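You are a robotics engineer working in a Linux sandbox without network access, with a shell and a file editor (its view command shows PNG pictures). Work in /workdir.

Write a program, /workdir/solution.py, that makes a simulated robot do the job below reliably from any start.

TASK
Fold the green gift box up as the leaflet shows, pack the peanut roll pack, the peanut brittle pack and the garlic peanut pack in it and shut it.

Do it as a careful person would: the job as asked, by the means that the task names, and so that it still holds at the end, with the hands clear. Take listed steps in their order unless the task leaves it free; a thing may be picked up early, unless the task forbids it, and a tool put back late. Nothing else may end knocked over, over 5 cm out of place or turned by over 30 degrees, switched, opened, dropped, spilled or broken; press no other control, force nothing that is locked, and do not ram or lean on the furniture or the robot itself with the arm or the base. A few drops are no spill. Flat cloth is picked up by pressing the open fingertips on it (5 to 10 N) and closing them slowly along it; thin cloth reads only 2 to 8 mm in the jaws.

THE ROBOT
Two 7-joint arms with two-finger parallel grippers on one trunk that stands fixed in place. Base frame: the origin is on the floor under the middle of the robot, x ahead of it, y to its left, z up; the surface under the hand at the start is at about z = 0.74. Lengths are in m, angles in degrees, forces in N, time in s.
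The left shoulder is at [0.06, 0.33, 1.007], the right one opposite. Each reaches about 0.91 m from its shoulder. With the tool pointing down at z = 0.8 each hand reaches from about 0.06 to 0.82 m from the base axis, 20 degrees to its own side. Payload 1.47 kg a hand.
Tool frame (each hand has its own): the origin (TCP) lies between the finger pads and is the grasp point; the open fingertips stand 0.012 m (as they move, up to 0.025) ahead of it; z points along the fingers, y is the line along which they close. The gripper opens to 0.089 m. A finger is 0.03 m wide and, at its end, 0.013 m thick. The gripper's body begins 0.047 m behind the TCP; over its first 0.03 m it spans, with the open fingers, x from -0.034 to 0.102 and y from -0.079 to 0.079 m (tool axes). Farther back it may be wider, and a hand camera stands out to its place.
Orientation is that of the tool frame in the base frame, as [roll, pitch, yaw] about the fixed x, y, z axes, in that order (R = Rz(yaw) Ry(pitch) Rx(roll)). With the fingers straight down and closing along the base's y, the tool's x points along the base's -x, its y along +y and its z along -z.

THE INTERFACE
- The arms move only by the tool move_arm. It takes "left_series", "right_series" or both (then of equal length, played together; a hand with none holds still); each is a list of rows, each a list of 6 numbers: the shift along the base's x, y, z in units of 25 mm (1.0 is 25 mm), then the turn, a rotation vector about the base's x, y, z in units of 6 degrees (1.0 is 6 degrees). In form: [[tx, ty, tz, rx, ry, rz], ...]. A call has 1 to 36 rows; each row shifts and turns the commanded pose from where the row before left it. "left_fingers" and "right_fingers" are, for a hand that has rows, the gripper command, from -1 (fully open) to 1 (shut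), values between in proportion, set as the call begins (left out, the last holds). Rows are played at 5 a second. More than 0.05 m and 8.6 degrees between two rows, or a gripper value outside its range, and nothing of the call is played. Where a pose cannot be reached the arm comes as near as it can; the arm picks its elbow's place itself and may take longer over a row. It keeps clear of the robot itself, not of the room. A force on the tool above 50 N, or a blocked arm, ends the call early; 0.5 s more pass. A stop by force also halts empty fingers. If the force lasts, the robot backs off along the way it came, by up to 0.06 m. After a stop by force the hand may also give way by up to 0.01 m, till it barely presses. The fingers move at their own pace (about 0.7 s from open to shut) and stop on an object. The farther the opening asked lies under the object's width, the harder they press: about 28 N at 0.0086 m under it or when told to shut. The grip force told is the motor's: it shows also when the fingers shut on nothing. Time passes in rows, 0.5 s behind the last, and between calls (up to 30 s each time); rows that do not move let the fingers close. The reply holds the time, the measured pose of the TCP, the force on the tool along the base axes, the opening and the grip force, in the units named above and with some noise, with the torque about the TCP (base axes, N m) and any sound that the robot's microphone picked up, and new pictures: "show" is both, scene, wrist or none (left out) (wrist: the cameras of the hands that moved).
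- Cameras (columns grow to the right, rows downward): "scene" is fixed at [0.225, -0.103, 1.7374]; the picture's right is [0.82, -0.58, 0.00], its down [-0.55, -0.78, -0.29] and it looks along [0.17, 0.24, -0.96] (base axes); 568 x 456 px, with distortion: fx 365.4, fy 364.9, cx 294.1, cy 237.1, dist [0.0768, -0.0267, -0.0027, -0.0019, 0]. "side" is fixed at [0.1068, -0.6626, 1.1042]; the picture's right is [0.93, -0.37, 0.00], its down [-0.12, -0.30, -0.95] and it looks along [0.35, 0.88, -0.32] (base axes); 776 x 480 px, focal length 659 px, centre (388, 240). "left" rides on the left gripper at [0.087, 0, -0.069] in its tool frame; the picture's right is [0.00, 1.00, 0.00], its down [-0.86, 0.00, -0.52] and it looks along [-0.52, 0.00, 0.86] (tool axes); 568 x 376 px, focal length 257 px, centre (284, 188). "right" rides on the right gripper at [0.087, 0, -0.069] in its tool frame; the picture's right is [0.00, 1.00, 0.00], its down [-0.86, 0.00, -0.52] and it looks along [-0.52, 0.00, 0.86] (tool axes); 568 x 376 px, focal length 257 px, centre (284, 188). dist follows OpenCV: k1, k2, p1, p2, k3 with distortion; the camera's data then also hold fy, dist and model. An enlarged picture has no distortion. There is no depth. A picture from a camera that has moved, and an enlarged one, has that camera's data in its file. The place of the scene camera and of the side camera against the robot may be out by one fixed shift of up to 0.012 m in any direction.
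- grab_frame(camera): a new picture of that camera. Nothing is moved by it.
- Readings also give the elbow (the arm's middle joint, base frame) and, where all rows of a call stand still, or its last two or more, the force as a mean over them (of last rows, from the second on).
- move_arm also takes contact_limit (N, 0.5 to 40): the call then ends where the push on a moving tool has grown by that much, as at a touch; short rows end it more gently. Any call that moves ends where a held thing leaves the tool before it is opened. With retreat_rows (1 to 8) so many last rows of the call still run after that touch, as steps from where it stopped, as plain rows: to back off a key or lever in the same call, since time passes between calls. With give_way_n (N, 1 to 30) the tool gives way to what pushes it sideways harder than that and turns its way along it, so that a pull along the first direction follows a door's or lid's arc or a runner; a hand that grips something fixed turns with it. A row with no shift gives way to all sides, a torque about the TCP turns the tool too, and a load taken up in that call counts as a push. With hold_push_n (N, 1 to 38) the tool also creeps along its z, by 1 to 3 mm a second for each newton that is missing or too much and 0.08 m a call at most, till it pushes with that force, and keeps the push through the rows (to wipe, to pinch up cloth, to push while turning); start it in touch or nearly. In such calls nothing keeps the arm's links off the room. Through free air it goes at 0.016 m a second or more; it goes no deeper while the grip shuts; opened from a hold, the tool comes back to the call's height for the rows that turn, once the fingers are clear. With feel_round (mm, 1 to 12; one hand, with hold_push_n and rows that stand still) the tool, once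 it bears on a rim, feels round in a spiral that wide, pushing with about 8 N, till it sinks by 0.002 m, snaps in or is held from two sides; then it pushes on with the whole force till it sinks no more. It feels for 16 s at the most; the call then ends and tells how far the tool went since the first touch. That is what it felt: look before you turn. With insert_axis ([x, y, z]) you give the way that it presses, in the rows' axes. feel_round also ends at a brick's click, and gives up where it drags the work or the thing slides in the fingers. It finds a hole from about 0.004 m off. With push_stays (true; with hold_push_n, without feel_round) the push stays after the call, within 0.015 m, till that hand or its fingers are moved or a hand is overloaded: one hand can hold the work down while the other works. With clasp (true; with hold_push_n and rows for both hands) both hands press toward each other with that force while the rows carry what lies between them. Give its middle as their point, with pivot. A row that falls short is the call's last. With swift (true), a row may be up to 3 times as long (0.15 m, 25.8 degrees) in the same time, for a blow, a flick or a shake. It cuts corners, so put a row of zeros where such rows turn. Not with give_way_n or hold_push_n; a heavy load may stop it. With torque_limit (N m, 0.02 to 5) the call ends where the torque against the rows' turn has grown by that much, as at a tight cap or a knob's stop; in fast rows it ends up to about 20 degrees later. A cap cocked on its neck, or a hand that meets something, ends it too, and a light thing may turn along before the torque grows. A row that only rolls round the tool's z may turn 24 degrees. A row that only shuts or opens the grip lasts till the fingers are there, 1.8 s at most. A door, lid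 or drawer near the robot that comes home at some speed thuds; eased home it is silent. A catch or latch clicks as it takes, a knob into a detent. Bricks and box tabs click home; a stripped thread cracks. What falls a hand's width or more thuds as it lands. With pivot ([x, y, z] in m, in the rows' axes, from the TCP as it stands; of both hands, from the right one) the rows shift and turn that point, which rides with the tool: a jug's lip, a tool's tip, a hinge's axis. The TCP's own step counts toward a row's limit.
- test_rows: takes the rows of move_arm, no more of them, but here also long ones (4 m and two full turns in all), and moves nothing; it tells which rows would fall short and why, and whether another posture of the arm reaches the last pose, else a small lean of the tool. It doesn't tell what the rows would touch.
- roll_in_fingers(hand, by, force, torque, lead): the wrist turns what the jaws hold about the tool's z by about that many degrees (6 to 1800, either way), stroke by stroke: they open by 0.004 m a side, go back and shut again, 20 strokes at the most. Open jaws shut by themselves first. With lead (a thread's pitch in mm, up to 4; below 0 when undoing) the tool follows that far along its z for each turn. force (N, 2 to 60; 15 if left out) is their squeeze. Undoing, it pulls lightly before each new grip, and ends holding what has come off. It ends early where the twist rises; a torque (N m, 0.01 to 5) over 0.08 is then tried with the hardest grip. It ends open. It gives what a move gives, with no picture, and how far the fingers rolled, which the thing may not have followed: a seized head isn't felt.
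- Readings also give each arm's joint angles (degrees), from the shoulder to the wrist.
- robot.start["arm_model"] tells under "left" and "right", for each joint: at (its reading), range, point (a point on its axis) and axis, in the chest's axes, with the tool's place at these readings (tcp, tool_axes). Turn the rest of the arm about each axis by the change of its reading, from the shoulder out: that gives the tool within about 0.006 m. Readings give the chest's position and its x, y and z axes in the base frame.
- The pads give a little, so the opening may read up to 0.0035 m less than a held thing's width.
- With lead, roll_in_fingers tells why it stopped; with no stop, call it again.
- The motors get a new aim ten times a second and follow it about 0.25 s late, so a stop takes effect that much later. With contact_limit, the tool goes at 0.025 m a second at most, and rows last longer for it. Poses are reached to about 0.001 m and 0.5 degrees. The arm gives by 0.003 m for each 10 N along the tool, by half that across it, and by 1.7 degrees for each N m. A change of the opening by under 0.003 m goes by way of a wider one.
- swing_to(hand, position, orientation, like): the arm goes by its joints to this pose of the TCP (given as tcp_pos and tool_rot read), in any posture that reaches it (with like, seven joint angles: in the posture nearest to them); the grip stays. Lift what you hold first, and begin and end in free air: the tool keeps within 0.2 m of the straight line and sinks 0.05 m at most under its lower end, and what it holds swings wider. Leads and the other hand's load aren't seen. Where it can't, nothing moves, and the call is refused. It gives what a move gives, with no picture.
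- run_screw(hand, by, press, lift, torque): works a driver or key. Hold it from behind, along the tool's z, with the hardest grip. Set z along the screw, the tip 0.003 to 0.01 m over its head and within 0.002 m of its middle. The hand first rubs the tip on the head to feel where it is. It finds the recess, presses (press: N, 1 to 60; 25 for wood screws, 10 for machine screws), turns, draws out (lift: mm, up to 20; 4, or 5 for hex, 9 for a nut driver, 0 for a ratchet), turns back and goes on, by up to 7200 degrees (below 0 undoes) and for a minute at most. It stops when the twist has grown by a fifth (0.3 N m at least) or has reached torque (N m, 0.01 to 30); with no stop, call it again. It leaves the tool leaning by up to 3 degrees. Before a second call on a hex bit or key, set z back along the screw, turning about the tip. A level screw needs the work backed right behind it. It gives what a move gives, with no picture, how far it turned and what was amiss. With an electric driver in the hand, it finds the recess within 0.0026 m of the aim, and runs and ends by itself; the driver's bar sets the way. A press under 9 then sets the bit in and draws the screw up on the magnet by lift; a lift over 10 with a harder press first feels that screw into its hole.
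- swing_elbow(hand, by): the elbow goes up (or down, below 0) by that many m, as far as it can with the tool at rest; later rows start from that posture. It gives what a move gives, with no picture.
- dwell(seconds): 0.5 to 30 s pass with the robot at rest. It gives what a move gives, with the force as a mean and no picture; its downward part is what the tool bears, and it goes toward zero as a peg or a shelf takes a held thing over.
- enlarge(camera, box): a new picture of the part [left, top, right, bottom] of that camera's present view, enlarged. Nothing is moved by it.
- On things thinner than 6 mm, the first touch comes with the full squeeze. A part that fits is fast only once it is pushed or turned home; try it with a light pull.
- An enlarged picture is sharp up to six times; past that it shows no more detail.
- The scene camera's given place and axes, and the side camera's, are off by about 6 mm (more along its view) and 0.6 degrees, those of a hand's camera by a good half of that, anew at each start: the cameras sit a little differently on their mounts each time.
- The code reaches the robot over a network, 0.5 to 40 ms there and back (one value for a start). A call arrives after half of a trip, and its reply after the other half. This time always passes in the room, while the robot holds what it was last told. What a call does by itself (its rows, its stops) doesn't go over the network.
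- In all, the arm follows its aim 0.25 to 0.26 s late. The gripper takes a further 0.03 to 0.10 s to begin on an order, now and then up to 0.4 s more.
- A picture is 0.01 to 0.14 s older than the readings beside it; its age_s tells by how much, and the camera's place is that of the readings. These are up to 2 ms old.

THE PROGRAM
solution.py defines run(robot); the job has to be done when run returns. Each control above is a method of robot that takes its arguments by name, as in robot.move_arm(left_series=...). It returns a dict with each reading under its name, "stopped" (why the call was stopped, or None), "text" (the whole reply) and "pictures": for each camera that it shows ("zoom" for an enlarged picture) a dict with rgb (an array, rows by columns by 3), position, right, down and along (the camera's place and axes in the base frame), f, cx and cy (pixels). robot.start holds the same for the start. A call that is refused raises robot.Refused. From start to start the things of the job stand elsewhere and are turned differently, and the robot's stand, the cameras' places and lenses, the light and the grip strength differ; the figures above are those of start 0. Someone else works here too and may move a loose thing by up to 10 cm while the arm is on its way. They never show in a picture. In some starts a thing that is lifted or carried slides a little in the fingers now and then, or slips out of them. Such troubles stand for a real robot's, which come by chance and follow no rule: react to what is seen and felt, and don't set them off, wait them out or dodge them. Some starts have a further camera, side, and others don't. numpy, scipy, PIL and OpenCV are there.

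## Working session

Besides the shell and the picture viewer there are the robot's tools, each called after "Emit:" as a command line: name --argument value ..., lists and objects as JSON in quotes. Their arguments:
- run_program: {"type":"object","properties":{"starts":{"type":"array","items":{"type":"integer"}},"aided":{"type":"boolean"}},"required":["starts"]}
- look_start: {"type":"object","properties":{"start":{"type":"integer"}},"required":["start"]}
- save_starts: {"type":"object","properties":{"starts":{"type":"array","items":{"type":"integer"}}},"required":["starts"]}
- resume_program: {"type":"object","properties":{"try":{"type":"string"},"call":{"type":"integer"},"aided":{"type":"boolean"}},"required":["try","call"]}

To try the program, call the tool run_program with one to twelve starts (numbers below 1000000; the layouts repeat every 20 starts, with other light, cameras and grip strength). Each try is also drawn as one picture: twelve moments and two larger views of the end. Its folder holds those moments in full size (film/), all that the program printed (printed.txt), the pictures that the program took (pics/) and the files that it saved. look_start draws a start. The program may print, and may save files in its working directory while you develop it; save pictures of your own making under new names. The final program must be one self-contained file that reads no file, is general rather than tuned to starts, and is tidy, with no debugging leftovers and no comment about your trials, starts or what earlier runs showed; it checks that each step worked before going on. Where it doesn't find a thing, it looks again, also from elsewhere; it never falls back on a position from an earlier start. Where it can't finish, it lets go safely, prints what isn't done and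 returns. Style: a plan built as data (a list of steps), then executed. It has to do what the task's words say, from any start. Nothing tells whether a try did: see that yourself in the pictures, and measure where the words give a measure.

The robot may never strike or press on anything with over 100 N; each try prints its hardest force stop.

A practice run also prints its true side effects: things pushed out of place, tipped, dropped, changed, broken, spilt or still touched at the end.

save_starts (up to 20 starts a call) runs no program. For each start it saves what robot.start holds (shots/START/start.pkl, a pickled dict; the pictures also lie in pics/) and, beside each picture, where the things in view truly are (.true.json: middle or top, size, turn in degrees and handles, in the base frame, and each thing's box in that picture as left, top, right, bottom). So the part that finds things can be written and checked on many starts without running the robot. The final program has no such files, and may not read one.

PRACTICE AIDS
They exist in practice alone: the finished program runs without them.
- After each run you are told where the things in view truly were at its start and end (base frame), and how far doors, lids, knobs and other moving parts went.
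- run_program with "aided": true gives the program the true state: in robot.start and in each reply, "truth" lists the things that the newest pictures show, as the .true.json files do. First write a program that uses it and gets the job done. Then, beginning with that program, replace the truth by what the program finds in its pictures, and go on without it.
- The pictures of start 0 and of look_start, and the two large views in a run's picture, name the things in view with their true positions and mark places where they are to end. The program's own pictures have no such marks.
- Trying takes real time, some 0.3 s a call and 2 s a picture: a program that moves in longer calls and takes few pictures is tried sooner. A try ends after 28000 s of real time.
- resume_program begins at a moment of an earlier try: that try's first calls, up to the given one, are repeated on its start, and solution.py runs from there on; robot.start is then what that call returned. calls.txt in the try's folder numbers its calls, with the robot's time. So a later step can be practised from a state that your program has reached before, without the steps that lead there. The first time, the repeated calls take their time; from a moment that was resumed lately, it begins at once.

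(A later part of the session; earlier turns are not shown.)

```bash
cd /workdir; cat dev/n/head.py dev/n/rig.py
```

```text
"""Folds the gift box as its leaflet shows, packs the three snack packs and shuts the lid.

Lengths are in m and angles in degrees. The box frame has its origin on the table under the middle of the
box's floor, x toward the box's right side and y toward its lid.
"""
import re
from collections import Counter, namedtuple
from functools import partial

import cv2
import numpy as np
from scipy import ndimage, optimize
from scipy.spatial.transform import Rotation

TABLE = 0.74
HANDS = ('left', 'right')
SIGN = {'left': -1, 'right': 1}
OTHER = {'left': 'right', 'right': 'left'}


class Halt(Exception):
    """A move or a step did not go as it should."""


def vec(*values):
    return np.array(values, float)


def sin(angle):
    return np.sin(np.radians(angle))


def cos(angle):
    return np.cos(np.radians(angle))


def wrap(angle):
    return (angle + 180) % 360 - 180


def turn(vector):
    return Rotation.from_rotvec(vector, degrees=True).as_matrix()


def about_z(angle):
    return turn([0, 0, angle])


# ---------------------------------------------------------------- hands

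# point: where `tip` (a point in the tool frame) goes; az: the side that the camera is on;
# lean: which way the wrist leans, and how far
TIP = (0, 0, 0.0244)
Pose = namedtuple('Pose', 'point az lean tip', defaults=((0, 0), TIP))
WORLD = (0.0, 0.0, 0.0)
FULL_OPENING = 0.0889
MIDDLE_AZ = {'left': -35.0, 'right': -325.0}
SHOULDER = {hand: vec(0.06, -0.33 * s, 1.007 - TABLE) for hand, s in SIGN.items()}
EASY_POSTURE = [-55, 35, 70, 115, -35, 65]
HIGH = 0.28
SHORT = 'a pose is out of reach'
IN_THE_WAY = 'a finger does not get down to the bare table'
TIP_CORNERS = np.array([(x, y, z) for x in (-0.015, 0.015)
                        for y, z in ((-0.0075, 0), (0.0075, 0), (-0.013, -0.0044), (0.013, -0.0044))])


def reach_of_tips(opening):
    """How far the fingertips stand ahead of the TCP."""
    return float(np.interp(opening, [0, 0.011, 0.022, 0.04, 0.055, 0.07, 0.08, 0.089],
                           [0.0244, 0.0249, 0.0248, 0.0238, 0.022, 0.0187, 0.0158, 0.0122]))


def between_tips(opening):
    return 0, 0, reach_of_tips(opening)


def attitude(az, lean):
    return turn([-lean[1], lean[0], 0]) @ about_z(az) @ np.diag([1.0, -1, -1])


def az_and_lean(axes):
    up = -axes[:, 2]
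    across = np.hypot(up[0], up[1])
    lean = up[:2] / max(across, 1e-9) * np.degrees(np.arctan2(across, up[2]))
    side = turn([lean[1], -lean[0], 0]) @ axes[:, 0]
    return np.degrees(np.arctan2(side[1], side[0])), lean


def wrist_roll(hand, az, ahead, left):
    """About what the last joint reads when the hand is that far ahead and to the left of its shoulder."""
    roll = az - np.degrees(np.arctan2(left, ahead))
    return roll if hand == 'left' else -360 - roll


def sided(hand, point, az=-90, lean=(0, 0), tip=TIP):
    """A pose given for the right hand, mirrored if the hand is the left one."""
    s = SIGN[hand]
    return Pose((s * point[0], point[1], point[2]), az if s > 0 else 180 - az, (s * lean[0], lean[1]),
                (tip[0], s * tip[1], tip[2]))


def touching(point, normal, az, lean):
    """The shut fingertips against a card whose middle plane goes through the point."""
    normal = np.asarray(normal, float)
    ahead = np.max(TIP_CORNERS @ attitude(az, lean).T @ -normal)
    return Pose(np.asarray(point) + normal * (ahead + 0.00075), az, lean)


def shifted(pose, *shift):
    return pose._replace(point=np.add(pose.point, shift))


def backed(pose, distance):
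    return shifted(pose, *attitude(pose.az, pose.lean)[:, 2] * -distance)


def at_height(pose, height):
    return pose._replace(point=(pose.point[0], pose.point[1], height))


class Rig:
    """Moves the hands through poses given in `frame` (x, y, yaw) and keeps the last readings."""

    def __init__(self, robot):
        self.robot, self.reply = robot, robot.start
        self.frame = WORLD
        self.clicks, self.trail = 0, []
        self.openings = dict.fromkeys(HANDS, FULL_OPENING)
        self.aim = {hand: (None, MIDDLE_AZ[hand], None) for hand in HANDS}
        for hand in HANDS:
            self.take_measured(hand)

    def call(self, control, **arguments):
        try:
            self.reply = getattr(self.robot, control)(**arguments)
        except self.robot.Refused as refusal:
            raise Halt(f'{control} was refused: {refusal}') from refusal
        self.clicks += sum(line.count('click') for line in self.reply['text'].split('\n') if 'heard' in line)
        return self.reply

    def picture(self, hand):
        return self.robot.grab_frame(camera=hand)['pictures'][hand]

    def tool(self, hand):
        return (np.array(self.reply[hand + '_tcp_pos']),
                Rotation.from_euler('xyz', self.reply[hand + '_tool_rot'], degrees=True).as_matrix())

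    def take_measured(self, hand):
        """Makes the measured pose the one that the next move starts from."""
        position, axes = self.tool(hand)
        az, lean = az_and_lean(axes)
        near = self.aim[hand][1]
        self.aim[hand] = (position, near + wrap(az - near), lean)

    def force(self, hand):
        return about_z(-self.frame[2]) @ np.array(self.reply[hand + '_ft_force'])

    def opening(self, hand):
        return self.reply[hand + '_gripper_width']

    def measured(self, hand, tip=TIP):
        position, axes = self.tool(hand)
        return about_z(-self.frame[2]) @ (position + axes @ np.array(tip) - vec(*self.frame[:2], TABLE))

    def present(self, hand):
        """The pose that the hand was last sent to."""
        position, az, lean = self.aim[hand]
        return self.local(Pose(position + attitude(az, lean) @ np.array(TIP) - vec(0, 0, TABLE), az, lean))

    def local(self, pose):
        """A pose whose x and y are those of the base, in the present frame."""
        back = about_z(-self.frame[2])
        return Pose(back @ (pose.point - vec(*self.frame[:2], 0)), pose.az - self.frame[2],
                    back[:2, :2] @ np.asarray(pose.lean, float), pose.tip)

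    def _in_base(self, hand, pose):
        axes = about_z(self.frame[2])
        az = MIDDLE_AZ[hand] + wrap(pose.az + self.frame[2] - MIDDLE_AZ[hand])
        return (vec(*self.frame[:2], TABLE) + axes @ np.asarray(pose.point, float), az,
                axes[:2, :2] @ np.asarray(pose.lean, float), np.asarray(pose.tip, float))

    def _track(self, paths, step, spin):
        """The aims row by row; both hands reach their n-th pose together."""
        track, legs = {hand: [self.aim[hand]] for hand in paths}, []
        for leg in range(max(map(len, paths.values()))):
            ends, count = {}, 1
            for hand, path in paths.items():
                position, az, lean = track[hand][-1]
                goal, goal_az, goal_lean, tip = self._in_base(hand, path[min(leg, len(path) - 1)])
                start = position + attitude(az, lean) @ tip
                ends[hand] = (start, az, lean, goal, goal_az, goal_lean, tip)
                count = max(count, np.linalg.norm(goal - start) / step,
                            np.linalg.norm(goal - attitude(goal_az, goal_lean) @ tip - position) / 0.04,
                            (abs(goal_az - az) + np.linalg.norm(goal_lean - lean)) / spin)
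            count = int(np.ceil(count - 1e-6))
            legs += [leg] * count
            for hand, (start, az, lean, goal, goal_az, goal_lean, tip) in ends.items():
                for k in np.arange(1, count + 1) / count:
                    now_az, now_lean = az + k * (goal_az - az), lean + k * (goal_lean - lean)
                    track[hand].append((start + k * (goal - start) - attitude(now_az, now_lean) @ tip,
                                        now_az, now_lean))
        return track, legs

    @staticmethod
    def _row(before, after):
        swing = Rotation.from_matrix(attitude(*after[1:]) @ attitude(*before[1:]).T).as_rotvec(degrees=True)
        return [float(value) for value in np.r_[(after[0] - before[0]) / 0.025, swing / 6]]

    def _play(self, track, grip, **options):
        """One call along the aims; returns how many rows were done and, if not all, why."""
        count = len(next(iter(track.values()))) - 1
        series = {hand + '_series': [self._row(aims[i], aims[i + 1]) for i in range(count)]
                  for hand, aims in track.items()}
        fingers = {hand + '_fingers': float(np.clip(1 - 2 * opening / FULL_OPENING, -1, 1))
                   for hand, opening in grip.items()}
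        reply = self.call('move_arm', **series, **fingers, **options)
        self.openings.update(grip)
        trouble = reply['stopped'] or (SHORT if 'out of reach' in reply['text'] else None)
        rows = [int(row) for row in re.findall(r'(?:in|can:) row (\d+)', reply['text'])]
        done = min(rows + [count]) - 1 if trouble else count
        for hand, aims in track.items():
            self.aim[hand] = aims[done]
            if trouble:
                self.take_measured(hand)
        return done, trouble

    def move(self, paths, step=0.03, spin=8.0, grip=None, rest=0, trim=False, exact=True, **options):
        """Plays {hand: pose or poses}; `step` and `spin` are the most that a row may shift and turn.

        `rest` still rows at the end give a mean force, and `trim` takes out the arm's error in free air.
        Returns whether a contact limit ended the move.
        """
        paths = {hand: [path] if isinstance(path, Pose) else list(path) for hand, path in paths.items()}
        track, legs = self._track(paths, step, spin)
        for _ in range(max(rest, 2 * trim)):
            legs.append(legs[-1])
            for aims in track.values():
                aims.append(aims[-1])
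        for first in range(0, len(legs), 36):
            part, before = {hand: aims[first:first + 37] for hand, aims in track.items()}, dict(self.openings)
            done, trouble = self._play(part, grip or {}, **options)
            self.trail.append(({hand: aims[:done + 1] for hand, aims in part.items()}, before))
            if not trouble:
                continue
            if 'left the tool' in trouble:
                remaining = {hand: path[min(legs[first + done], len(path) - 1):] for hand, path in paths.items()}
                return self.move(remaining, step, spin, None, rest, trim, exact, **options)
            if trouble != SHORT and 'contact_limit' in options:
                return True
            if trouble != SHORT or exact:
                raise Halt(trouble)
            return False
        if trim:
            for hand in paths:
                self.take_measured(hand)
        return False

    def retrace(self):
        """Backs out of a step the way the hands came, opening them wherever they had closed."""
        while self.trail:
            track, openings = self.trail.pop()
            grip = {hand: openings[hand] for hand in track if openings[hand] > self.openings[hand]}
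            _, trouble = self._play({hand: ([self.aim[hand]] + aims[::-1])[:37] for hand, aims in track.items()}, grip)
            if trouble and 'left the tool' not in trouble:
                self.trail.clear()

    def grip(self, **openings):
        self.move({hand: self.present(hand) for hand in openings}, grip=openings)

    def hover(self, poses, grip, height=0.17, over=0.012):
        """Brings the hands over their poses from above and stops `over` short of them."""
        for hand, pose in poses.items():
            here = self.present(hand)
            if here.point[2] > HIGH - 0.02 and abs(self._in_base(hand, pose)[1] - self.aim[hand][1]) > 75:
                self.swing(hand, Pose(here.point, pose.az))
        self.move({hand: at_height(pose, max(height, pose.point[2] + over)) for hand, pose in poses.items()},
                  step=0.04, grip=grip, exact=False)
        self.move({hand: shifted(pose, 0, 0, over) for hand, pose in poses.items()}, trim=True)

    def ease_wrist(self, hand):
        """Lowers the elbow if the wrist is nearly straight, where the arm is too stiff to bear on the table."""
        if abs(self.reply[hand + '_joint angles'][5]) < 45:
            pose = self.present(hand)
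            self.call('swing_elbow', hand=hand, by=-0.08)
            self.take_measured(hand)
            self.move({hand: pose}, trim=True)

    def swing(self, hand, pose):
        """Goes to a pose high above the table by the joints, in a posture with the elbow up and outward."""
        point, az, lean, tip = self._in_base(hand, pose)
        axes = attitude(az, lean)
        roll = wrist_roll(hand, az, *(point - SHOULDER[hand])[:2])
        self.call('swing_to', hand=hand, position=(point - axes @ tip).tolist(),
                  like=EASY_POSTURE + [float(np.clip(roll + 28, -170, 170))],
                  orientation=Rotation.from_matrix(axes).as_euler('xyz', degrees=True).tolist())
        self.aim[hand] = (point, az, lean)
        self.take_measured(hand)
        self.trail.clear()

    def gather(self, poses):
        """Brings the open hands to poses high above the table, with both arms in an easy posture."""
        self.withdraw(*poses, height=0.23)
        paths = {}
        for hand, pose in poses.items():
            here = self.present(hand)
            far = abs(self._in_base(hand, pose)[1] - self.aim[hand][1]) > 75
            paths[hand] = Pose(pose.point, here.az) if far else pose
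        self.move(paths, step=0.04, exact=False, grip=dict.fromkeys(poses, FULL_OPENING))
        for hand, pose in poses.items():
            joints = self.reply[hand + '_joint angles']
            astray = np.linalg.norm(self.measured(hand) - pose.point) > 0.02
            if paths[hand] is not pose or astray or min(joints[1], joints[5]) < 10 or abs(joints[0] + 55) > 65:
                self.swing(hand, pose)
        self.trail.clear()

    def withdraw(self, *hands, height=0.17):
        """Draws the fingers straight back and lifts the hands."""
        paths = {}
        for hand in hands:
            pose = self.present(hand)
            if pose.point[2] < height - 0.005:
                back = backed(pose, 0.03)
                paths[hand] = [back, at_height(back, max(height, back.point[2]))]
        if paths:
            self.move(paths, step=0.02, exact=False)
```

```bash
cd /workdir; cat dev/n/job.py dev/n/aid.py
```

```text
# ---------------------------------------------------------------- the job

SURVEY = [{'left': Pose((0.42, 0.32, 0.32), 195), 'right': Pose((0.42, -0.04, 0.32), 165)},
          {'left': Pose((0.47, 0.32, HIGH), 0), 'right': Pose((0.47, -0.04, HIGH), 0)}]
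PACK_LOOKOUTS = [Pose((x, y, HIGH), az) for x, y, az in (
    (0.42, -0.22, 175), (0.55, -0.27, 180), (0.33, -0.3, 170), (0.42, -0.02, 150), (0.47, -0.2, 0))]

EARS = [3 + i for i, name in enumerate(HINGES) if name.endswith('ear')]


class Job:
    """What is known of the box and the table. A fold notes in `box` the angles that it should leave behind,
    and `look` puts those that the cameras show in their place."""

    def __init__(self, robot):
        self.rig = Rig(robot)
        self.box = dict.fromkeys(HINGES, 0.0)
        self.cameras = {hand: Camera() for hand in HANDS}
        self.seen = self.leaflet = self.free = self.room = None
        self.handled, self.stowed = set(), set()
        self.parted = self.lid_home = False
        self.failed_carries, self.shunned, self.attempts = [], [], Counter()

    def locked(self, hand):
        return self.box[hand + ' top'] > 75 and self.box[hand + ' outer'] > 80

    def view(self, hand):
        rig = self.rig
        return View(hand, rig.picture(hand), rig.tool(hand), rig.opening(hand), self.cameras[hand], self.leaflet)

    def views_from(self, poses):
        for _ in range(3):
            try:
                self.rig.gather({hand: self.rig.local(pose) for hand, pose in poses.items()})
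                return [self.view(hand) for hand in poses]
            except Halt as halt:
                print(f'Lifting the hands to look: {halt}.')
        raise Halt('the hands do not get to where they can see the table')

    def views_of_box(self):
        """Pictures from two opposite corners, so that every edge is seen from two sides."""
        middle = np.clip(self.rig.frame[:2], (0.42, -0.02), (0.53, 0.25))
        return self.views_from({hand: Pose((*middle + 0.15 * vec(cos(az), sin(az)), 0.31), az, 5 * vec(cos(az), sin(az)))
                                for hand, az in LOOK_FROM.items()})

    def note(self, state):
        self.seen = state
        self.rig.frame = (state[0], state[1], wrap(state[2] + 60) - 60)
        self.box.update(zip(HINGES, state[3:]))

    def map_table(self, views):
        self.free = free_table(views, self.seen, self.free)
        self.room = room_in(self.free)

    def survey(self):
        """Finds the flat blank, learns from it how the cameras sit, and maps the free part of the table."""
        flat, doubt = np.zeros(3 + len(HINGES)), np.r_[1, 1, 90, np.full(len(HINGES), 0.3)]
        for hand, pose in SURVEY[0].items():
            self.rig.swing(hand, pose)
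        for _ in range(3):
            views = [view for poses in SURVEY for view in self.views_from(poses)]
            state, _ = best_fit(views, likely_places(views, flat), flat, doubt)
            self.note(state)
            views += self.views_of_box()
            for _ in range(2):
                state, share = fine_fit(views, state, np.r_[state[:3], flat[3:]], doubt, calibrate=True)
            if share > 0.85:
                self.note(state)
                self.leaflet = Leaflet(views, state)
                self.map_table(views)
                for hand, camera in self.cameras.items():
                    camera.balance([view for view in views if view.hand == hand])
                self.peek('survey', views, share)
                return
            self.cameras = {hand: Camera() for hand in HANDS}
        raise Halt('the flat box is nowhere to be seen')

    def doubt(self):
        """How far the box's place and each of its angles may be from what is expected."""
        doubt = {name: 1 if name.endswith('top') else 10 for name in HINGES}
        for hand in filter(self.locked, HANDS):
            doubt.update({name: 1 for name in HINGES if name.startswith(hand) and not name.endswith('wing')},
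                         front=2, back=4)
        return np.r_[0.01, 0.01, 5, list(doubt.values())]

    def look(self):
        expected, doubt = np.r_[self.rig.frame, list(self.box.values())], self.doubt()
        guesses = [expected, self.seen]
        views = self.views_of_box()
        state, share = best_fit(views, guesses, expected, doubt)
        self.peek('look', views, share, state, expected)
        for poses in SURVEY:
            if share > 0.6:
                break
            views += self.views_from(poses)
            places = [place for guess in guesses for place in likely_places(views, guess)[:2]]
            state, share = best_fit(views, [state] + places, expected, doubt)
            self.peek('again', views, share, state, expected)
        if share < 0.45:
            raise Halt('the box does not stand on the table in any shape that I know')
        if np.linalg.norm(state[:2] - expected[:2]) > 0.015:
            # Ears hardly show in the pictures, but one that jams pushes the box along.
            state[EARS] = np.minimum(state[EARS], self.seen[EARS])
        self.note(state)
        self.map_table(views)
        if self.handled and self.box['lid'] < 20:
            self.stowed = self.handled & packs_inside(views, self.rig.frame)

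    def search_for(self, name):
        for pose in PACK_LOOKOUTS:
            pack = find_pack(self.views_from({'right': pose})[0], name)
            if pack:
                return pack
        raise Halt(f'the {name} pack is nowhere to be seen')

    def carry_for(self, stage, gain):
        return best_carry(self.room, stage, self.rig.frame, self.box, gain, self.failed_carries, self.shunned)


def carry(job, stage, gain):
    edges, way = job.carry_for(stage, gain)
    job.failed_carries.append(edges)
    if edges is None:
        carry_by_wall(job.rig, job.box, way)
    else:
        carry_flat(job.rig, edges, way)
    job.failed_carries.pop()


# needs: steps that are seen to before each attempt; a step that is not `vital` may stay undone
Step = namedtuple('Step', 'name act done needs tries vital', defaults=((), 4, True))


def placing(stage, purpose, gain=3):
    return Step(f'move the box to a handy place for {purpose}', partial(carry, stage=stage, gain=gain),
                lambda job: job.carry_for(stage, gain) is None, tries=7, vital=False)


def past(**angles):
    """A test whether any of the named hinges is folded past its angle."""
    return lambda job: any(job.box[name.replace('_', ' ')] > angle for name, angle in angles.items())


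def wall_steps():
    in_reach = placing(WALLS_STAGE, 'the long walls', 20)
    handle = Step('stand the tuck flap up', raise_tuck, past(tuck=40))
    return [placing(WALLS_STAGE, 'the long walls'),
            Step('raise the front wall', raise_front, past(front=70), [in_reach], 5),
            Step('raise the back wall', swing_back, past(back=35), [in_reach, handle]),
            Step('crease the back wall', press_back,
                 lambda job: job.attempts['crease the back wall'] and job.box['back'] > 66, [in_reach])]


def ear_step(hand):
    return Step(f'fold the {hand} ears in', partial(fold_ears, hand=hand),
                lambda job: min(job.box[f'{hand} front ear'], job.box[f'{hand} back ear']) >= EAR_IN,
                [placing(SIDES_STAGE, 'the sides', 20)])


def side_step(hand):
    handle = Step(f'stand the {hand} inner wall up', partial(lift_flap, hand=hand),
                  lambda job: sum(job.box[f'{hand} {part}'] for part in ('outer', 'top', 'inner')) > 36)
    return Step(f'raise the {hand} outer wall', partial(raise_side, hand=hand), past(**{f'{hand}_outer': 36}),
                [placing(SIDES_STAGE, 'the sides', 20), handle])


def roll_step(hand):
    return Step(f'roll the {hand} inner wall over till its tabs click', partial(roll_side, hand=hand),
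                lambda job: job.locked(hand), [placing(ROLL_STAGE[hand], f'the {hand} tabs')], 3)


def pack_step(name, *needs):
    return Step(f'put the {name} pack in the box', partial(stow_pack, name=name), lambda job: name in job.stowed,
                [placing(LID_STAGE, 'packing', 20), *needs], 6)


def ready_to_shut(job):
    """Whether the flap is folded and the lid leans back; less will do with each attempt."""
    slack = 4 * job.attempts['fold the tuck flap']
    return job.box['tuck'] > 63 - slack and job.box['back'] + job.box['lid'] < 72 + slack


def lid_steps():
    in_reach = placing(LID_STAGE, 'the lid', 20)
    wings = [Step(f'fold the {hand} lid wing', partial(fold_wing, hand=hand), past(**{f'{hand}_wing': 82}), [in_reach])
             for hand in ('right', 'left')]
    tuck = Step('fold the tuck flap', fold_tuck, ready_to_shut, [in_reach])
    reopen = Step('open the lid again', open_lid, lambda job: job.box['lid'] < 12, tries=5)
    shut = Step('shut the lid', shut_lid, past(lid=65), [reopen, *wings, tuck, in_reach])
    press = Step('press the lid home', press_lid, lambda job: job.lid_home and shut.done(job), [shut], 2)
    return [*wings, tuck, shut, press]


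PLAN = [
    *wall_steps(),
    placing(SIDES_STAGE, 'the sides'),
    ear_step('left'), ear_step('right'),
    side_step('left'), side_step('right'),
    roll_step('right'), roll_step('left'),
    placing(LID_STAGE, 'packing'),
    pack_step('roll'), pack_step('brittle'),
    pack_step('garlic', Step('make room between the packs', part_packs, lambda job: job.parted, tries=2, vital=False)),
    *lid_steps(),
]


def carry_out(job, step):
    """Tries a step till the cameras show it done."""
    while not step.done(job):
        if job.attempts[step.name] >= step.tries:
            if step.vital:
                raise Halt(f'I could not {step.name}')
            return
        for need in step.needs:
            carry_out(job, need)
        job.attempts[step.name] += 1
        job.peek('begin', step.name)
        try:
            step.act(job)
        except Halt as halt:
            print(f'Trying to {step.name}: {halt}.')
            if str(halt) in (SHORT, IN_THE_WAY):
                job.shunned.append(job.rig.frame)
            job.peek('halt')
            job.rig.retrace()
        job.look()


def run(robot):
    job, left_to_do = Job(robot), list(PLAN)
    try:
        job.survey()
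        while left_to_do:
            carry_out(job, left_to_do[0])
            left_to_do.pop(0)
            job.shunned.clear()
        print('The box is folded, packed and shut.')
    except Halt as halt:
        print(f'Stopped: {halt}. Not done: ' + '; '.join(step.name for step in left_to_do if step.vital) + '.')
        try:
            job.rig.grip(left=0.05, right=0.05)
            job.rig.withdraw(*HANDS, height=HIGH)
        except Halt as halt:
            print(f'The hands could not be lifted clear: {halt}.')


# ---- development only: logging against the truth, which the job never sees
import os, pickle, time
START=int(os.getcwd().split('start')[-1]) if 'start' in os.getcwd() else 0
np.set_printoptions(precision=1,suppress=True,linewidth=200)
def tname(n):
    n=n.replace('green gift box ','')
    return {'front wall':'front','back wall':'back','tuck flap':'tuck'}.get(n,n.replace(' outer wall',' outer').replace(' inner wall',' inner').replace(' wall top',' top').replace('lid wing','wing').replace('lid ','') if n!='lid' else n)
def short(k): return ''.join(w[0] for w in k.split()).upper() if ' ' in k else k[0].upper()
class Counted:
    def __init__(s,r): s._r=r; s.n=0; s.start=r.start; s.Refused=r.Refused; s.T={}; s.tn=0; s.t0=time.time()
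    def __getattr__(s,k):
        f=getattr(s._r,k)
        def call(**kw):
            s.n+=1; r=f(**kw)
            for t in r.get('truth') or []: s.T[tname(t['name'])]=dict(t,n=s.n)
            if k=='swing_elbow': LOG('   e',s.n,kw['hand'],np.round(s.last[kw['hand']+'_joint angles']),np.round(r[kw['hand']+'_joint angles']))
            if 'left_joint angles' in r: s.last=r
            if k in('move_arm','swing_to'):
                s.tn=s.n
                extra=[l for l in r['text'].split('\n') if not l.startswith(('clock','left_','right_','chest','left joints','right joints','truth')) and 'as much as was asked' not in l and 'stops so far' not in l and 'force on the tool changed' not in l and 'mean' not in l]
                if extra: LOG('   !!',s.n,' | '.join(extra)[:200])
            return r
        return call
    def fresh(s): return {k:t for k,t in s.T.items() if t['n']>s.tn}
def LOG(*a): print(*a,file=open('log.txt','a'))
def zoom(job,P,half,cam='scene'):
    R=job.rig.robot; c=job.cams[cam]; d=np.array(P)-c['position']; z=d@c['along']
    u=c['cx']+c['f']*(d@c['right'])/z; v=c['cy']+c['f']*(d@c['down'])/z; k=c['f']*half/z; H,W=c['rgb'].shape[:2]
    return R.enlarge(camera=cam,box=[int(max(0,u-k*W/H)),int(max(0,v-k)),int(min(W,u+k*W/H)),int(min(H,v+k))])['pictures']['zoom']
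def SAY(*a): pass
PEEK=('halt',); SYNC=False; FIRST=None; STATE=None; LAST=None
_view=Job.view
def view(job,hand):
    rig=job.rig; p=rig.picture(hand); v=View(hand,p,rig.tool(hand),rig.opening(hand),job.cameras[hand],job.leaflet); v.raw=(hand,p,rig.tool(hand),rig.opening(hand)); job.lastview=v
    return v
Job.view=view
_find=find_pack
def find_pack(v,name):
    p=_find(v,name); R=JOB.rig.robot; keep(JOB,'pack_'+name,[v]); t=[t for k,t in R.fresh().items() if name in k and k.endswith('pack')]
    LOG('   pack',R.n,name,None if p is None else '%s %.0f m%.2f h%.2f'%(p.foot[:2]*1000,p.yaw,p.match,p.size[2]),t and (t[0]['centre'],t[0]['yaw'],t[0]['tilt'])); return p
def keep(job,tag,views,**more):
    R=job.rig.robot
    pickle.dump(dict(raw=[v.raw for v in views],truth=R.fresh(),older=dict(R.T),errors={h:c.error for h,c in job.cameras.items()},gains={h:c.gains for h,c in job.cameras.items()},seen=job.seen,box=dict(job.box),**more),open('k%03d_%s.pk2'%(R.n,tag),'wb'))
def state_line(s): return ' '.join('%s%.0f'%(short(h),a) for h,a in zip(HINGES,s[3:]) if abs(a)>4 and not (h[-3:] in('ear','top','ner','ter') and a>84))
def peek(job,tag,*a):
    rig=job.rig; R=rig.robot
    if tag=='begin':
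        job.stepname=a[0]; LOG('#',R.n,a[0],'t=%.0f real=%.0f'%(rig.reply['clock'],time.time()-R.t0))
        pickle.dump({k:getattr(job,k) for k in ('box','seen','room','stowed','parted','handled','free')}|dict(leaflet=job.leaflet.__dict__)|dict(cameras={h:c.__dict__ for h,c in job.cameras.items()},frame=rig.frame,room=tuple(job.room)),open('j%03d.pk'%R.n,'wb'))
        if LAST and LAST in a[0]: raise SystemExit
    elif tag=='survey':
        keep(job,tag,a[0],room=tuple(job.room)); t=R.T.get('green gift box'); s=job.seen
        LOG('survey q%.2f'%a[1],np.round(s[:3]*(1000,1000,1)),t and ((s[:2]-t['centre'][:2])*1000,round(wrap(s[2]-t['yaw']),1)))
    elif tag in('look','again'):
        views,share,s,exp=a; T=R.fresh(); name=''.join(w[:5] for w in job.stepname.replace('the ','').split()[:3]); keep(job,name+('' if tag=='look' else '_again'),views,expected=exp,doubt=job.doubt(),state=s,free=job.free)
        t=T.get('green gift box'); d=about_z(-exp[2])[:2,:2]@(s[:2]-exp[:2])*1000; err=''
        if t: err=' E%s %.0f%s'%(about_z(-s[2])[:2,:2]@(s[:2]-t['centre'][:2])*1000,wrap(2*(s[2]-t['yaw']))/2,' TILT %d'%t['tilt'] if t['tilt'] else '')
        bad=' '.join('%s=%.0f'%(short(h),T[h]['now']) for h,x in zip(HINGES,s[3:]) if h in T and abs(T[h]['now']-x)>(6 if h[-3:] in('ear','top','ner') else 3))
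        packs=[(k.split()[-2][0],np.round(about_z(-s[2])@(vec(*t['centre'])-vec(s[0],s[1],TABLE))*1000).astype(int).tolist(),round(wrap(t['yaw']-s[2])%180),t['tilt']) for k,t in T.items() if k.endswith('pack') and np.hypot(t['centre'][0]-s[0],t['centre'][1]-s[1])<.1]
        LOG(' >',R.n,tag,'q%.2f'%share,np.round(s[:3]*(1000,1000,1)),'moved',d,'%.0f'%wrap(s[2]-exp[2]),state_line(s),'|',err,bad,packs or '')
    else:
        LOG('   .',R.n,tag,*(np.round(rig.force(h)).astype(int) for h in HANDS),*(np.round(rig.measured(h)*1000).astype(int) for h in HANDS),*('%.1f'%(1000*rig.opening(h)) for h in HANDS),*([np.round(rig.reply[h+'_joint angles']) for h in HANDS] if tag=='halt' else []))
        if tag in('lifted','above') and 'packs' in PEEK:
            keep(job,tag,[job.view('right')]); tool=rig.tool('right')
            LOG('     held',[(k.split()[-2],tool[1].T@(vec(*t['centre'])-tool[0])*1000,t['tilt']) for k,t in R.fresh().items() if k.endswith('pack') and np.linalg.norm(vec(*t['centre'])-tool[0])<.05])
        elif tag.startswith(PEEK):
            f=rig.frame
            for cam in job.cams: cv2.imwrite('%s%03d_%s.jpg'%('p' if cam=='scene' else 's',R.n,tag.replace(' ','_')),zoom(job,(f[0]+.02,f[1],TABLE+.07),.17,cam)['rgb'][...,::-1])
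            LOG('   =',R.n,' '.join('%s=%.0f'%(short(k),t['now']) for k,t in R.fresh().items() if abs(t.get('now',0))>2.5 and not (k[-3:] in('ear','ner','ter') and 88<t['now']<91)),*[(about_z(-f[2])[:2,:2]@(vec(*t['centre'][:2])-f[:2])*1000,round(wrap(2*(t['yaw']-f[2]))/2)) for k,t in R.fresh().items() if k=='green gift box'])
Job.peek=peek
_init=Job.__init__; _survey=Job.survey; _run=run; _gather=Rig.gather
def init(job,robot):
    global JOB; JOB=job; _init(job,robot); job.stepname='resume'
    job.cams={c:p for c,p in (robot.start.get('pictures') or {}).items() if c in('scene','side')}
def survey(job):
    if STATE is None: return _survey(job)
    job.cams={'scene':job.rig.robot.grab_frame(camera='scene')['pictures']['scene']}
    try: job.cams['side']=job.rig.robot.grab_frame(camera='side')['pictures']['side']
    except Exception: pass
    d=pickle.load(open(STATE,'rb')); job.rig.frame=d.pop('frame'); [job.cameras[h].__dict__.update(c) for h,c in d.pop('cameras').items()]; job.__dict__.update(d); job.room=Room(*job.room); L=Leaflet.__new__(Leaflet); L.__dict__.update(job.leaflet); job.leaflet=L
def gather(rig,poses):
    _gather(rig,poses)
    for hand,P in poses.items() if SYNC else ():
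        point,az,lean,tip=rig._in_base(hand,P); axes=attitude(az,lean)
        rig.call('swing_to',hand=hand,position=(point-axes@tip).tolist(),like=rig.reply[hand+'_joint angles'],orientation=Rotation.from_matrix(axes).as_euler('xyz',degrees=True).tolist()); rig.take_measured(hand)
Job.__init__=init; Job.survey=survey; Rig.gather=gather
def run(robot):
    if FIRST: PLAN[:]=PLAN[[FIRST in s.name for s in PLAN].index(True):]
    try: _run(Counted(robot))
    except SystemExit: pass
    R=JOB.rig.robot; print('END',R.n,'t=%.0f real=%.0f'%(JOB.rig.reply['clock'],time.time()-R.t0))

CYCLES=0; _peek=Job.peek
def SAY(*a):
    if isinstance(a[0],str): LOG('   s',*a)
def peek2(job,tag,*a):
    _peek(job,tag,*a)
    if tag!='lid on': return
    job.cycle=getattr(job,'cycle',0)+1
    if job.cycle>CYCLES: return
    rig=job.rig
    for k in list(job.attempts):
        if 'lid' in k or 'tuck' in k: job.attempts[k]=0
    rig.retrace()
    if job.cycle==CYCLES and START%2:
        c=lid_crease(job.box); rig.move({'left':shifted(rig.present('left'),0,0,.09)},step=.008,grip={'left':.074})
        rig.move({'left':[behind_lid(c,a,r,.074) for a,r in((105,.16),(105,.09),(80,.07),(60,.07),(40,.07),(19,.066))]},step=.008)
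        job.peek('lid spoilt'); press_home(job,behind_lid(c,0,.072,.074))
    raise Halt('cycle')
Job.peek=peek2
```

```bash
cd /workdir; sed -n 1,330p dev/n/folds.py
```

```text
# ---------------------------------------------------------------- holding

INNER_CORNER = (0.015, 0.013, 0.02)
EAR_IN = 60
LOOK_FROM = {'left': 60, 'right': -150}


def aside(rig, hand):
    """Where a hand waits while the other one works over the box."""
    return rig.local(Pose(vec(rig.frame[0] - 0.03, rig.frame[1] - 0.29 * SIGN[hand], HIGH), LOOK_FROM[hand]))


def press_down(rig, hand, pose, opening, beside=None, beside_opening=0):
    """Sets the open fingertips on the card and presses it to the table."""
    rig.hover({hand: pose, **(beside or {})}, {hand: opening, **dict.fromkeys(beside or {}, beside_opening)})
    rig.ease_wrist(hand)
    rig.move({hand: shifted(pose, 0, 0, -0.0045)}, step=0.004, rest=2)
    if not 4 < rig.force(hand)[2] < 30:
        raise Halt('the holding hand does not bear on the card')


def on_floor(hand, x=0.042, lean=20):
    return sided(hand, (x, 0.002, 0), 180, (lean, 0), (-0.015, 0, reach_of_tips(0.05)))


def hold_flap(rig, beside):
    press_down(rig, 'right', Pose((0.203, 0, 0), 0, (15, 0), (0.015, 0, reach_of_tips(0.07))), 0.07, beside)


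def let_up(rig, hand):
    rig.move({hand: shifted(rig.present(hand), 0, 0, 0.012)}, step=0.004, trim=True)
    rig.withdraw(hand)


class Edge(namedtuple('Edge', 'hand crease out length room camera', defaults=(0.012, 180))):
    """An edge of the flat card: `length` from its crease in the direction `out`; a finger lands `room` outside it."""

    def pose(self, r, z, lean=-2):
        out = vec(cos(self.out), sin(self.out))
        return Pose((*(self.crease + r * out), z), self.out + self.camera, lean * out,
                    (-0.015 * cos(self.camera), 0, TIP[2]))

    def inside(self, depth, z=-0.001):
        return self.pose(self.length - depth, z)


FRONT_EDGE = Edge('right', (0.028, -0.0535), -90, 0.0565)
FRONT_FOOT = Edge('right', (0.028, -0.0535), -90, 0.0008, 0.028)
TUCK_EDGE = Edge('left', (0.028, 0.215), 90, 0.0515)
SIDE_FOOT = Edge('left', (-0.0933, 0), 180, 0.0008, 0.095, 0)
FLAP_EDGE = {hand: Edge(hand, (s * 0.155, 0), 90 - s * 90, 0.056) for hand, s in SIGN.items()}
CLASPS = [(TUCK_EDGE, FRONT_EDGE), tuple(FLAP_EDGE.values())] + [
    tuple(Edge(hand, (s * 0.091, y), 90 - s * 90, 0.0495) for hand, s in SIGN.items()) for y in (0.076, -0.076)]


def clasp(rig, edges, force):
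    """Sets a fingertip on the table at each of two opposite edges and squeezes the card between them.

    Returns how deep the fingers are sent and the height at which each of them bears on the table.
    """
    rig.hover({e.hand: e.inside(-e.room, 0) for e in edges}, {e.hand: 0 for e in edges}, over=0.03)
    for e in edges:
        rig.ease_wrist(e.hand)
    if rig.move({e.hand: e.inside(-e.room, 0.004) for e in edges}, step=0.005, trim=True, contact_limit=6):
        raise Halt(IN_THE_WAY)
    floor = {e.hand: -0.001 for e in edges}
    for _ in range(6):
        rig.move({e.hand: e.inside(-e.room, floor[e.hand]) for e in edges}, step=0.003, rest=3)
        loose = [hand for hand in floor if rig.force(hand)[2] < 1.0]
        if not loose:
            break
        floor.update({hand: floor[hand] - 0.001 for hand in loose})
    if loose or max(rig.force(hand)[2] for hand in floor) > 14:
        raise Halt(IN_THE_WAY)
    if any(e.room > 0.02 for e in edges):
        rig.move({e.hand: [e.pose(e.length + 0.003 + k * (e.room - 0.003), floor[e.hand] + 0.002, lean)
                           if e.room > 0.02 else e.inside(0, floor[e.hand]) for k, lean in ((0.9, 6), (0.4, 6), (0, 0))]
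                  for e in edges}, step=0.005)
    depth = 0.0003 * force
    for enough in (0.9, 0.9, 0.9, 0.8, 0.65):
        rig.move({e.hand: e.inside(depth, floor[e.hand]) for e in edges}, step=0.003, rest=3)
        felt = np.mean([rig.force(e.hand)[:2] @ vec(cos(e.out), sin(e.out)) for e in edges])
        if felt > enough * force:
            return depth, floor
        depth += min(0.003, (force - felt) * 0.00045)
    raise Halt('the card is not between the fingers')


def carry_flat(rig, edges, way):
    depth, floor = clasp(rig, edges, 9)
    rig.move({e.hand: sliding(rig.frame, way, e.inside(depth, floor[e.hand])) for e in edges}, step=0.012, spin=4)
    rig.frame = way[-1]
    rig.move({e.hand: [e.inside(-0.002, floor[e.hand]), e.inside(-0.008, 0.003)] for e in edges}, step=0.004)


def front_pinch(box):
    angle, height = box['front'], 0.036 if box['left top'] > 60 else 0.026
    return Pose((0.03, -0.0535 - height * cos(angle), 0.001 + height * sin(angle)), 180 + np.radians(90 - angle) * 10,
                (20, angle - 90))


def carry_by_wall(rig, box, way):
    pose = front_pinch(box)
    above = backed(pose, 0.05)
    rig.hover({'right': above, 'left': aside(rig, 'left')}, {'right': 0.04}, over=0)
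    rig.move({'right': pose}, step=0.01)
    rig.grip(right=0)
    rig.move({'right': sliding(rig.frame, way, pose)}, step=0.012, spin=4)
    rig.frame = way[-1]
    rig.grip(right=0.03)
    rig.move({'right': above}, step=0.012)


def sliding(frame, way, pose):
    """The poses, all given in `frame`, that a hand goes through as the box slides with it along the way."""
    path = []
    for x, y, yaw in way:
        shift, axes = about_z(-frame[2]) @ vec(x - frame[0], y - frame[1], 0), about_z(yaw - frame[2])
        path.append(Pose(shift + axes @ np.asarray(pose.point, float), pose.az + yaw - frame[2],
                         axes[:2, :2] @ np.asarray(pose.lean, float), pose.tip))
    return path


# ---------------------------------------------------------------- folding

def lift_edge(rig, edge, stop):
    """Bends a flat panel up: friction takes its edge along while the card is squeezed against the other hand."""
    depth, floor = clasp(rig, (edge, stop), 14)

    def arc(angles, radius):
        return [edge.pose(radius * cos(a), radius * sin(a) + floor[edge.hand]) for a in angles]

    SAY(rig, 'clasp', edge.hand, depth, floor)
    rig.move({edge.hand: arc((5, 10, 20, 30), edge.length - depth)}, step=0.006)
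    SAY(rig, 'arc30', edge.hand)
    rig.move({edge.hand: arc((40, 50, 60), edge.length - min(depth, 0.0045)),
              stop.hand: stop.inside(depth / 2, floor[stop.hand])}, step=0.004)
    SAY(rig, 'arc60', edge.hand)
    rig.move({edge.hand: arc([58], edge.length + 0.004) + arc([48], edge.length + 0.018),
              stop.hand: stop.inside(0, floor[stop.hand])}, step=0.005)


def push_over(rig, edge, top):
    """Pushes a panel that already stands off the table on to the angle `top`, so that it stays up."""
    length, low = edge.length, edge.length - 0.014
    rig.move({edge.hand: [edge.pose(length + 0.018, 0.045, 0), edge.pose(length + 0.018, 0.011, 6)]}, step=0.015)
    path = [edge.pose(length * cos(a), min(length * sin(a) - 0.013, low), 6) for a in (30, 45, 60, 75)]
    path += [edge.pose(low * cos(a) + 0.001 * sin(a), low * sin(a) - 0.001 * cos(a), 0)
             for a in (90, 105, 120, 135, 147, 158) if a <= top]
    rig.move({edge.hand: path}, step=0.006)
    rig.move({edge.hand: path[-2:3:-1] + [edge.pose(0.036, 0.042, 0)]}, step=0.01)


def fold_up(rig, edge, stop, angle, top):
    if angle < 15:
        lift_edge(rig, edge, stop)
    else:
        rig.hover({edge.hand: edge.pose(edge.length + 0.018, 0.045, 0), stop.hand: stop.inside(-stop.room, 0)},
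                  dict.fromkeys(HANDS, 0), over=0.002)
        rig.move({stop.hand: stop.inside(0)}, step=0.004)
    if top:
        push_over(rig, edge, top)
    rig.move({edge.hand: shifted(rig.present(edge.hand), 0.01 * cos(edge.out), 0.01 * sin(edge.out), 0.01),
              stop.hand: stop.inside(-stop.room, 0.003)}, step=0.008)


def raise_front(job):
    fold_up(job.rig, FRONT_EDGE, TUCK_EDGE, job.box['front'], 158)
    job.box['front'] = 76


def raise_tuck(job):
    """Stands the tuck flap up as a handle for the lid and the back wall."""
    fold_up(job.rig, TUCK_EDGE, FRONT_FOOT, job.box['tuck'], 120)
    job.box['tuck'] = 58


def swing_back(job):
    rig, start = job.rig, job.box['back']

    def handle(angle):
        return Pose((-0.045, 0.0535 + 0.162 * cos(angle), 0.001 + 0.162 * sin(angle)), 0,
                    (0, -max(0, angle - 117)), (0, 0, 0.0364))

    rig.hover({'left': handle(start), 'right': aside(rig, 'right')}, {'left': FULL_OPENING}, over=0.04)
    rig.move({'left': handle(start)}, step=0.015)
    rig.grip(left=0)
    hold_flap(rig, None)
    job.peek('swing')
    rig.move({'left': [handle(a) for a in (10, 20, 30, 45, 60, 75, 90, 105, 117, 130) if a > start]}, step=0.012)
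    job.peek('swing')
    rig.move({'left': [handle(a) for a in (117, 105, 90, 75)]}, step=0.015)
    rig.grip(left=0.07)
    rig.withdraw('left', height=0.25)
    let_up(rig, 'right')
    job.box.update(back=60, tuck=7)


def press_back(job):
    """Takes the back wall far past upright from behind, so that it stays up."""
    rig, start = job.rig, job.box['back'] - 8

    def behind(radius, angle):
        return touching((-0.04, 0.0535 + radius * cos(angle), 0.001 + radius * sin(angle)),
                        (0, sin(angle), -cos(angle)), 90, (-12, 0))

    first = shifted(behind(0.19, start), 0, 0.025, 0)
    hold_flap(rig, {'left': at_height(first, 0.25)})
    high = [behind(0.19, a) for a in (45, 65, 80, 95, 110, 122) if a > start] + [behind(0.14, 125), behind(0.09, 128)]
    rig.move({'left': [first] + high + [behind(0.047, 130)]}, step=0.015)
    rig.move({'left': [behind(0.047, a) for a in (140, 150, 158)]}, step=0.005)
    rig.move({'left': [behind(0.047, 145), behind(0.047, 130)] + high[:-7:-1] + [behind(0.19, 66),
                      at_height(behind(0.19, 64), 0.25)]}, step=0.02)
    let_up(rig, 'right')
    job.box['back'] = 76


def ear_pose(hand, end, wall, angle):
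    """The finger against the ear of the back (end = 1) or front (end = -1) wall."""
    s = SIGN[hand]
    along, inward = vec(0, end * cos(wall), sin(wall)), vec(0, -end * sin(wall), cos(wall))
    point = vec(s * 0.091, end * 0.0535, 0) + 0.008 * along + 0.037 * (cos(angle) * vec(s, 0, 0) + sin(angle) * inward)
    az, lean = (-90, (30, -4)) if hand == 'right' else (90, (-30, -12))
    if end > 0:
        az, lean = -90 - 25 * s, (s * 45, np.interp(angle, [30, 100, 130], [15, 0, -10]))
    point[2] = 0.002 + 0.002 * sin(angle) - np.min(TIP_CORNERS @ attitude(az, lean)[2])
    return touching(point, sin(angle) * vec(s, 0, 0) - cos(angle) * inward, az, lean)


def fold_ears(job, hand):
    rig, s = job.rig, SIGN[hand]
    press_down(rig, OTHER[hand], on_floor(OTHER[hand]), 0.05, {hand: sided(hand, (0.2, 0.03, 0.13), -115, (30, 0))})
    for end, wall in ((1, 'back'), (-1, 'front')):
        name = f'{hand} {wall} ear'
        if job.box[name] >= EAR_IN:
            continue
        pose = partial(ear_pose, hand, end, job.box[wall] + 4)
        outside = shifted(pose(0), s * 0.006, end * 0.022, 0.002)
        turned = [Pose((-0.19, -0.06, 0.11), az, (-20, -5)) for az in (-65, 90) if outside.az == 90]
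        rig.move({hand: turned + [backed(outside, 0.085), backed(outside, 0.03)]}, trim=True)
        rig.move({hand: [outside] + [pose(a) for a in (0, 15, 30, 45, 60, 80, 100, 115, 130, 140, 150)]}, step=0.01)
        rig.move({hand: [pose(a) for a in (135, 120, 100, 80, 60)] + [backed(pose(60), 0.09)]}, step=0.015)
        job.box[name] = 75
        job.peek('ear')
    let_up(rig, OTHER[hand])


def lift_flap(job, hand):
    """Stands the inner wall of a side up as a handle for the outer wall."""
    stop = SIDE_FOOT if hand == 'right' and job.box['left outer'] > 20 else FLAP_EDGE[OTHER[hand]]
    fold_up(job.rig, FLAP_EDGE[hand], stop, job.box[hand + ' inner'], 105)
    job.box[hand + ' inner'] = 50


def on_inner_wall(hand, angle, out=0.0):
    """The jaws on the upright inner wall, while the outer wall stands at that angle."""
    return sided(hand, (0.0933 + 0.0618 * cos(angle) + out, -0.018, 0.029 + 0.0618 * sin(angle)), 90)


def raise_side(job, hand):
    """Takes the inner wall in the jaws and draws the outer wall upright by it."""
    rig, box, holder = job.rig, job.box, OTHER[hand]
    start = box[hand + ' outer']
    around = on_inner_wall(hand, start, 0.028 * cos(start + box[hand + ' top'] + box[hand + ' inner']))
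    floor = on_floor(holder, 0.03, 12) if box[holder + ' outer'] > 20 else on_floor(holder)
    press_down(rig, holder, floor, 0.05, {hand: shifted(around, 0, 0, 0.035)}, 0.07)
    rig.move({hand: around}, step=0.012)
    rig.move({hand: on_inner_wall(hand, start)}, step=0.006, grip={hand: 0.02})
    for opening in (0.01, 0.0045, 0):
        rig.grip(**{hand: opening})
    job.peek('handle')
    rig.move({hand: [on_inner_wall(hand, a) for a in range(15, 91, 15) if a > start]}, step=0.008)
    job.peek('stood')
    rig.move({hand: [on_inner_wall(hand, a) for a in (75, 60, 48)]}, step=0.012)
    rig.grip(**{hand: 0.05})
    rig.move({hand: shifted(on_inner_wall(hand, 48), 0, 0, 0.045)}, step=0.015)
    let_up(rig, holder)
    box.update({hand + ' outer': 46, hand + ' inner': 35})


def side_pose(hand, angle, radius, lean):
    return sided(hand, (0.0933 + radius * cos(angle), -0.015, 0.001 + radius * sin(angle)), -90, (lean, -8), INNER_CORNER)


def standing_up(hand):
    """Under the outer wall and up with it; the hand leans far enough for the inner wall to pass its body."""
    return [side_pose(hand, angle, radius, 42) for angle, radius in
            ((15, 0.095), (30, 0.05), (45, 0.046), (60, 0.046), (75, 0.047), (89, 0.048))]


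def on_ears(opening, x, z):
    return Pose((x, 0, z), 180, (0, 0), between_tips(opening))


def press_tabs(job, hand):
    """Presses on the wall's top with the palm, while the fingers keep the inner wall over the slots."""
    rig, heard = job.rig, job.rig.clicks

    def astride(z, y=0.028):
        return sided(hand, (0.0912, y, z), -90, (0, -40))

    for attempt, y in enumerate((0.028, 0.028, 0.018)):
        height = 0.011
        if attempt:
            rig.move({hand: astride(0.022, y)}, step=0.002, grip={hand: 0.008})
            rig.grip(**{hand: 0})
            job.peek('roll squeezed')
            rig.grip(**{hand: 0.0044})
        rig.move({hand: astride(height, y)}, step=0.002)
        rig.grip(**{hand: 0.0044})
        while rig.clicks < heard + 2 and height > -0.012:
            spare = 44 - np.linalg.norm(rig.force(hand))
            job.peek('press')
            if spare < 2:
                break
            height -= min(0.008, spare * 0.0003)
            rig.move({hand: astride(height, y)}, step=0.002, rest=2)
        job.peek('pressed' if rig.clicks >= heard + 2 else 'roll stuck')
        rig.move({hand: astride(0.024, y)}, step=0.004, trim=True)
        if rig.clicks >= heard + 2:
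            break
    return rig.clicks > heard


def roll_side(job, hand):
    """Stands the outer wall up, rolls the inner wall over the ears and presses its tabs home with the palm."""
    rig, s = job.rig, SIGN[hand]
    ready = standing_up(hand)[0]
    if hand == 'right':
        rig.hover({'left': on_ears(FULL_OPENING, -0.098, 0.058), hand: ready}, {'left': FULL_OPENING, hand: 0})
```

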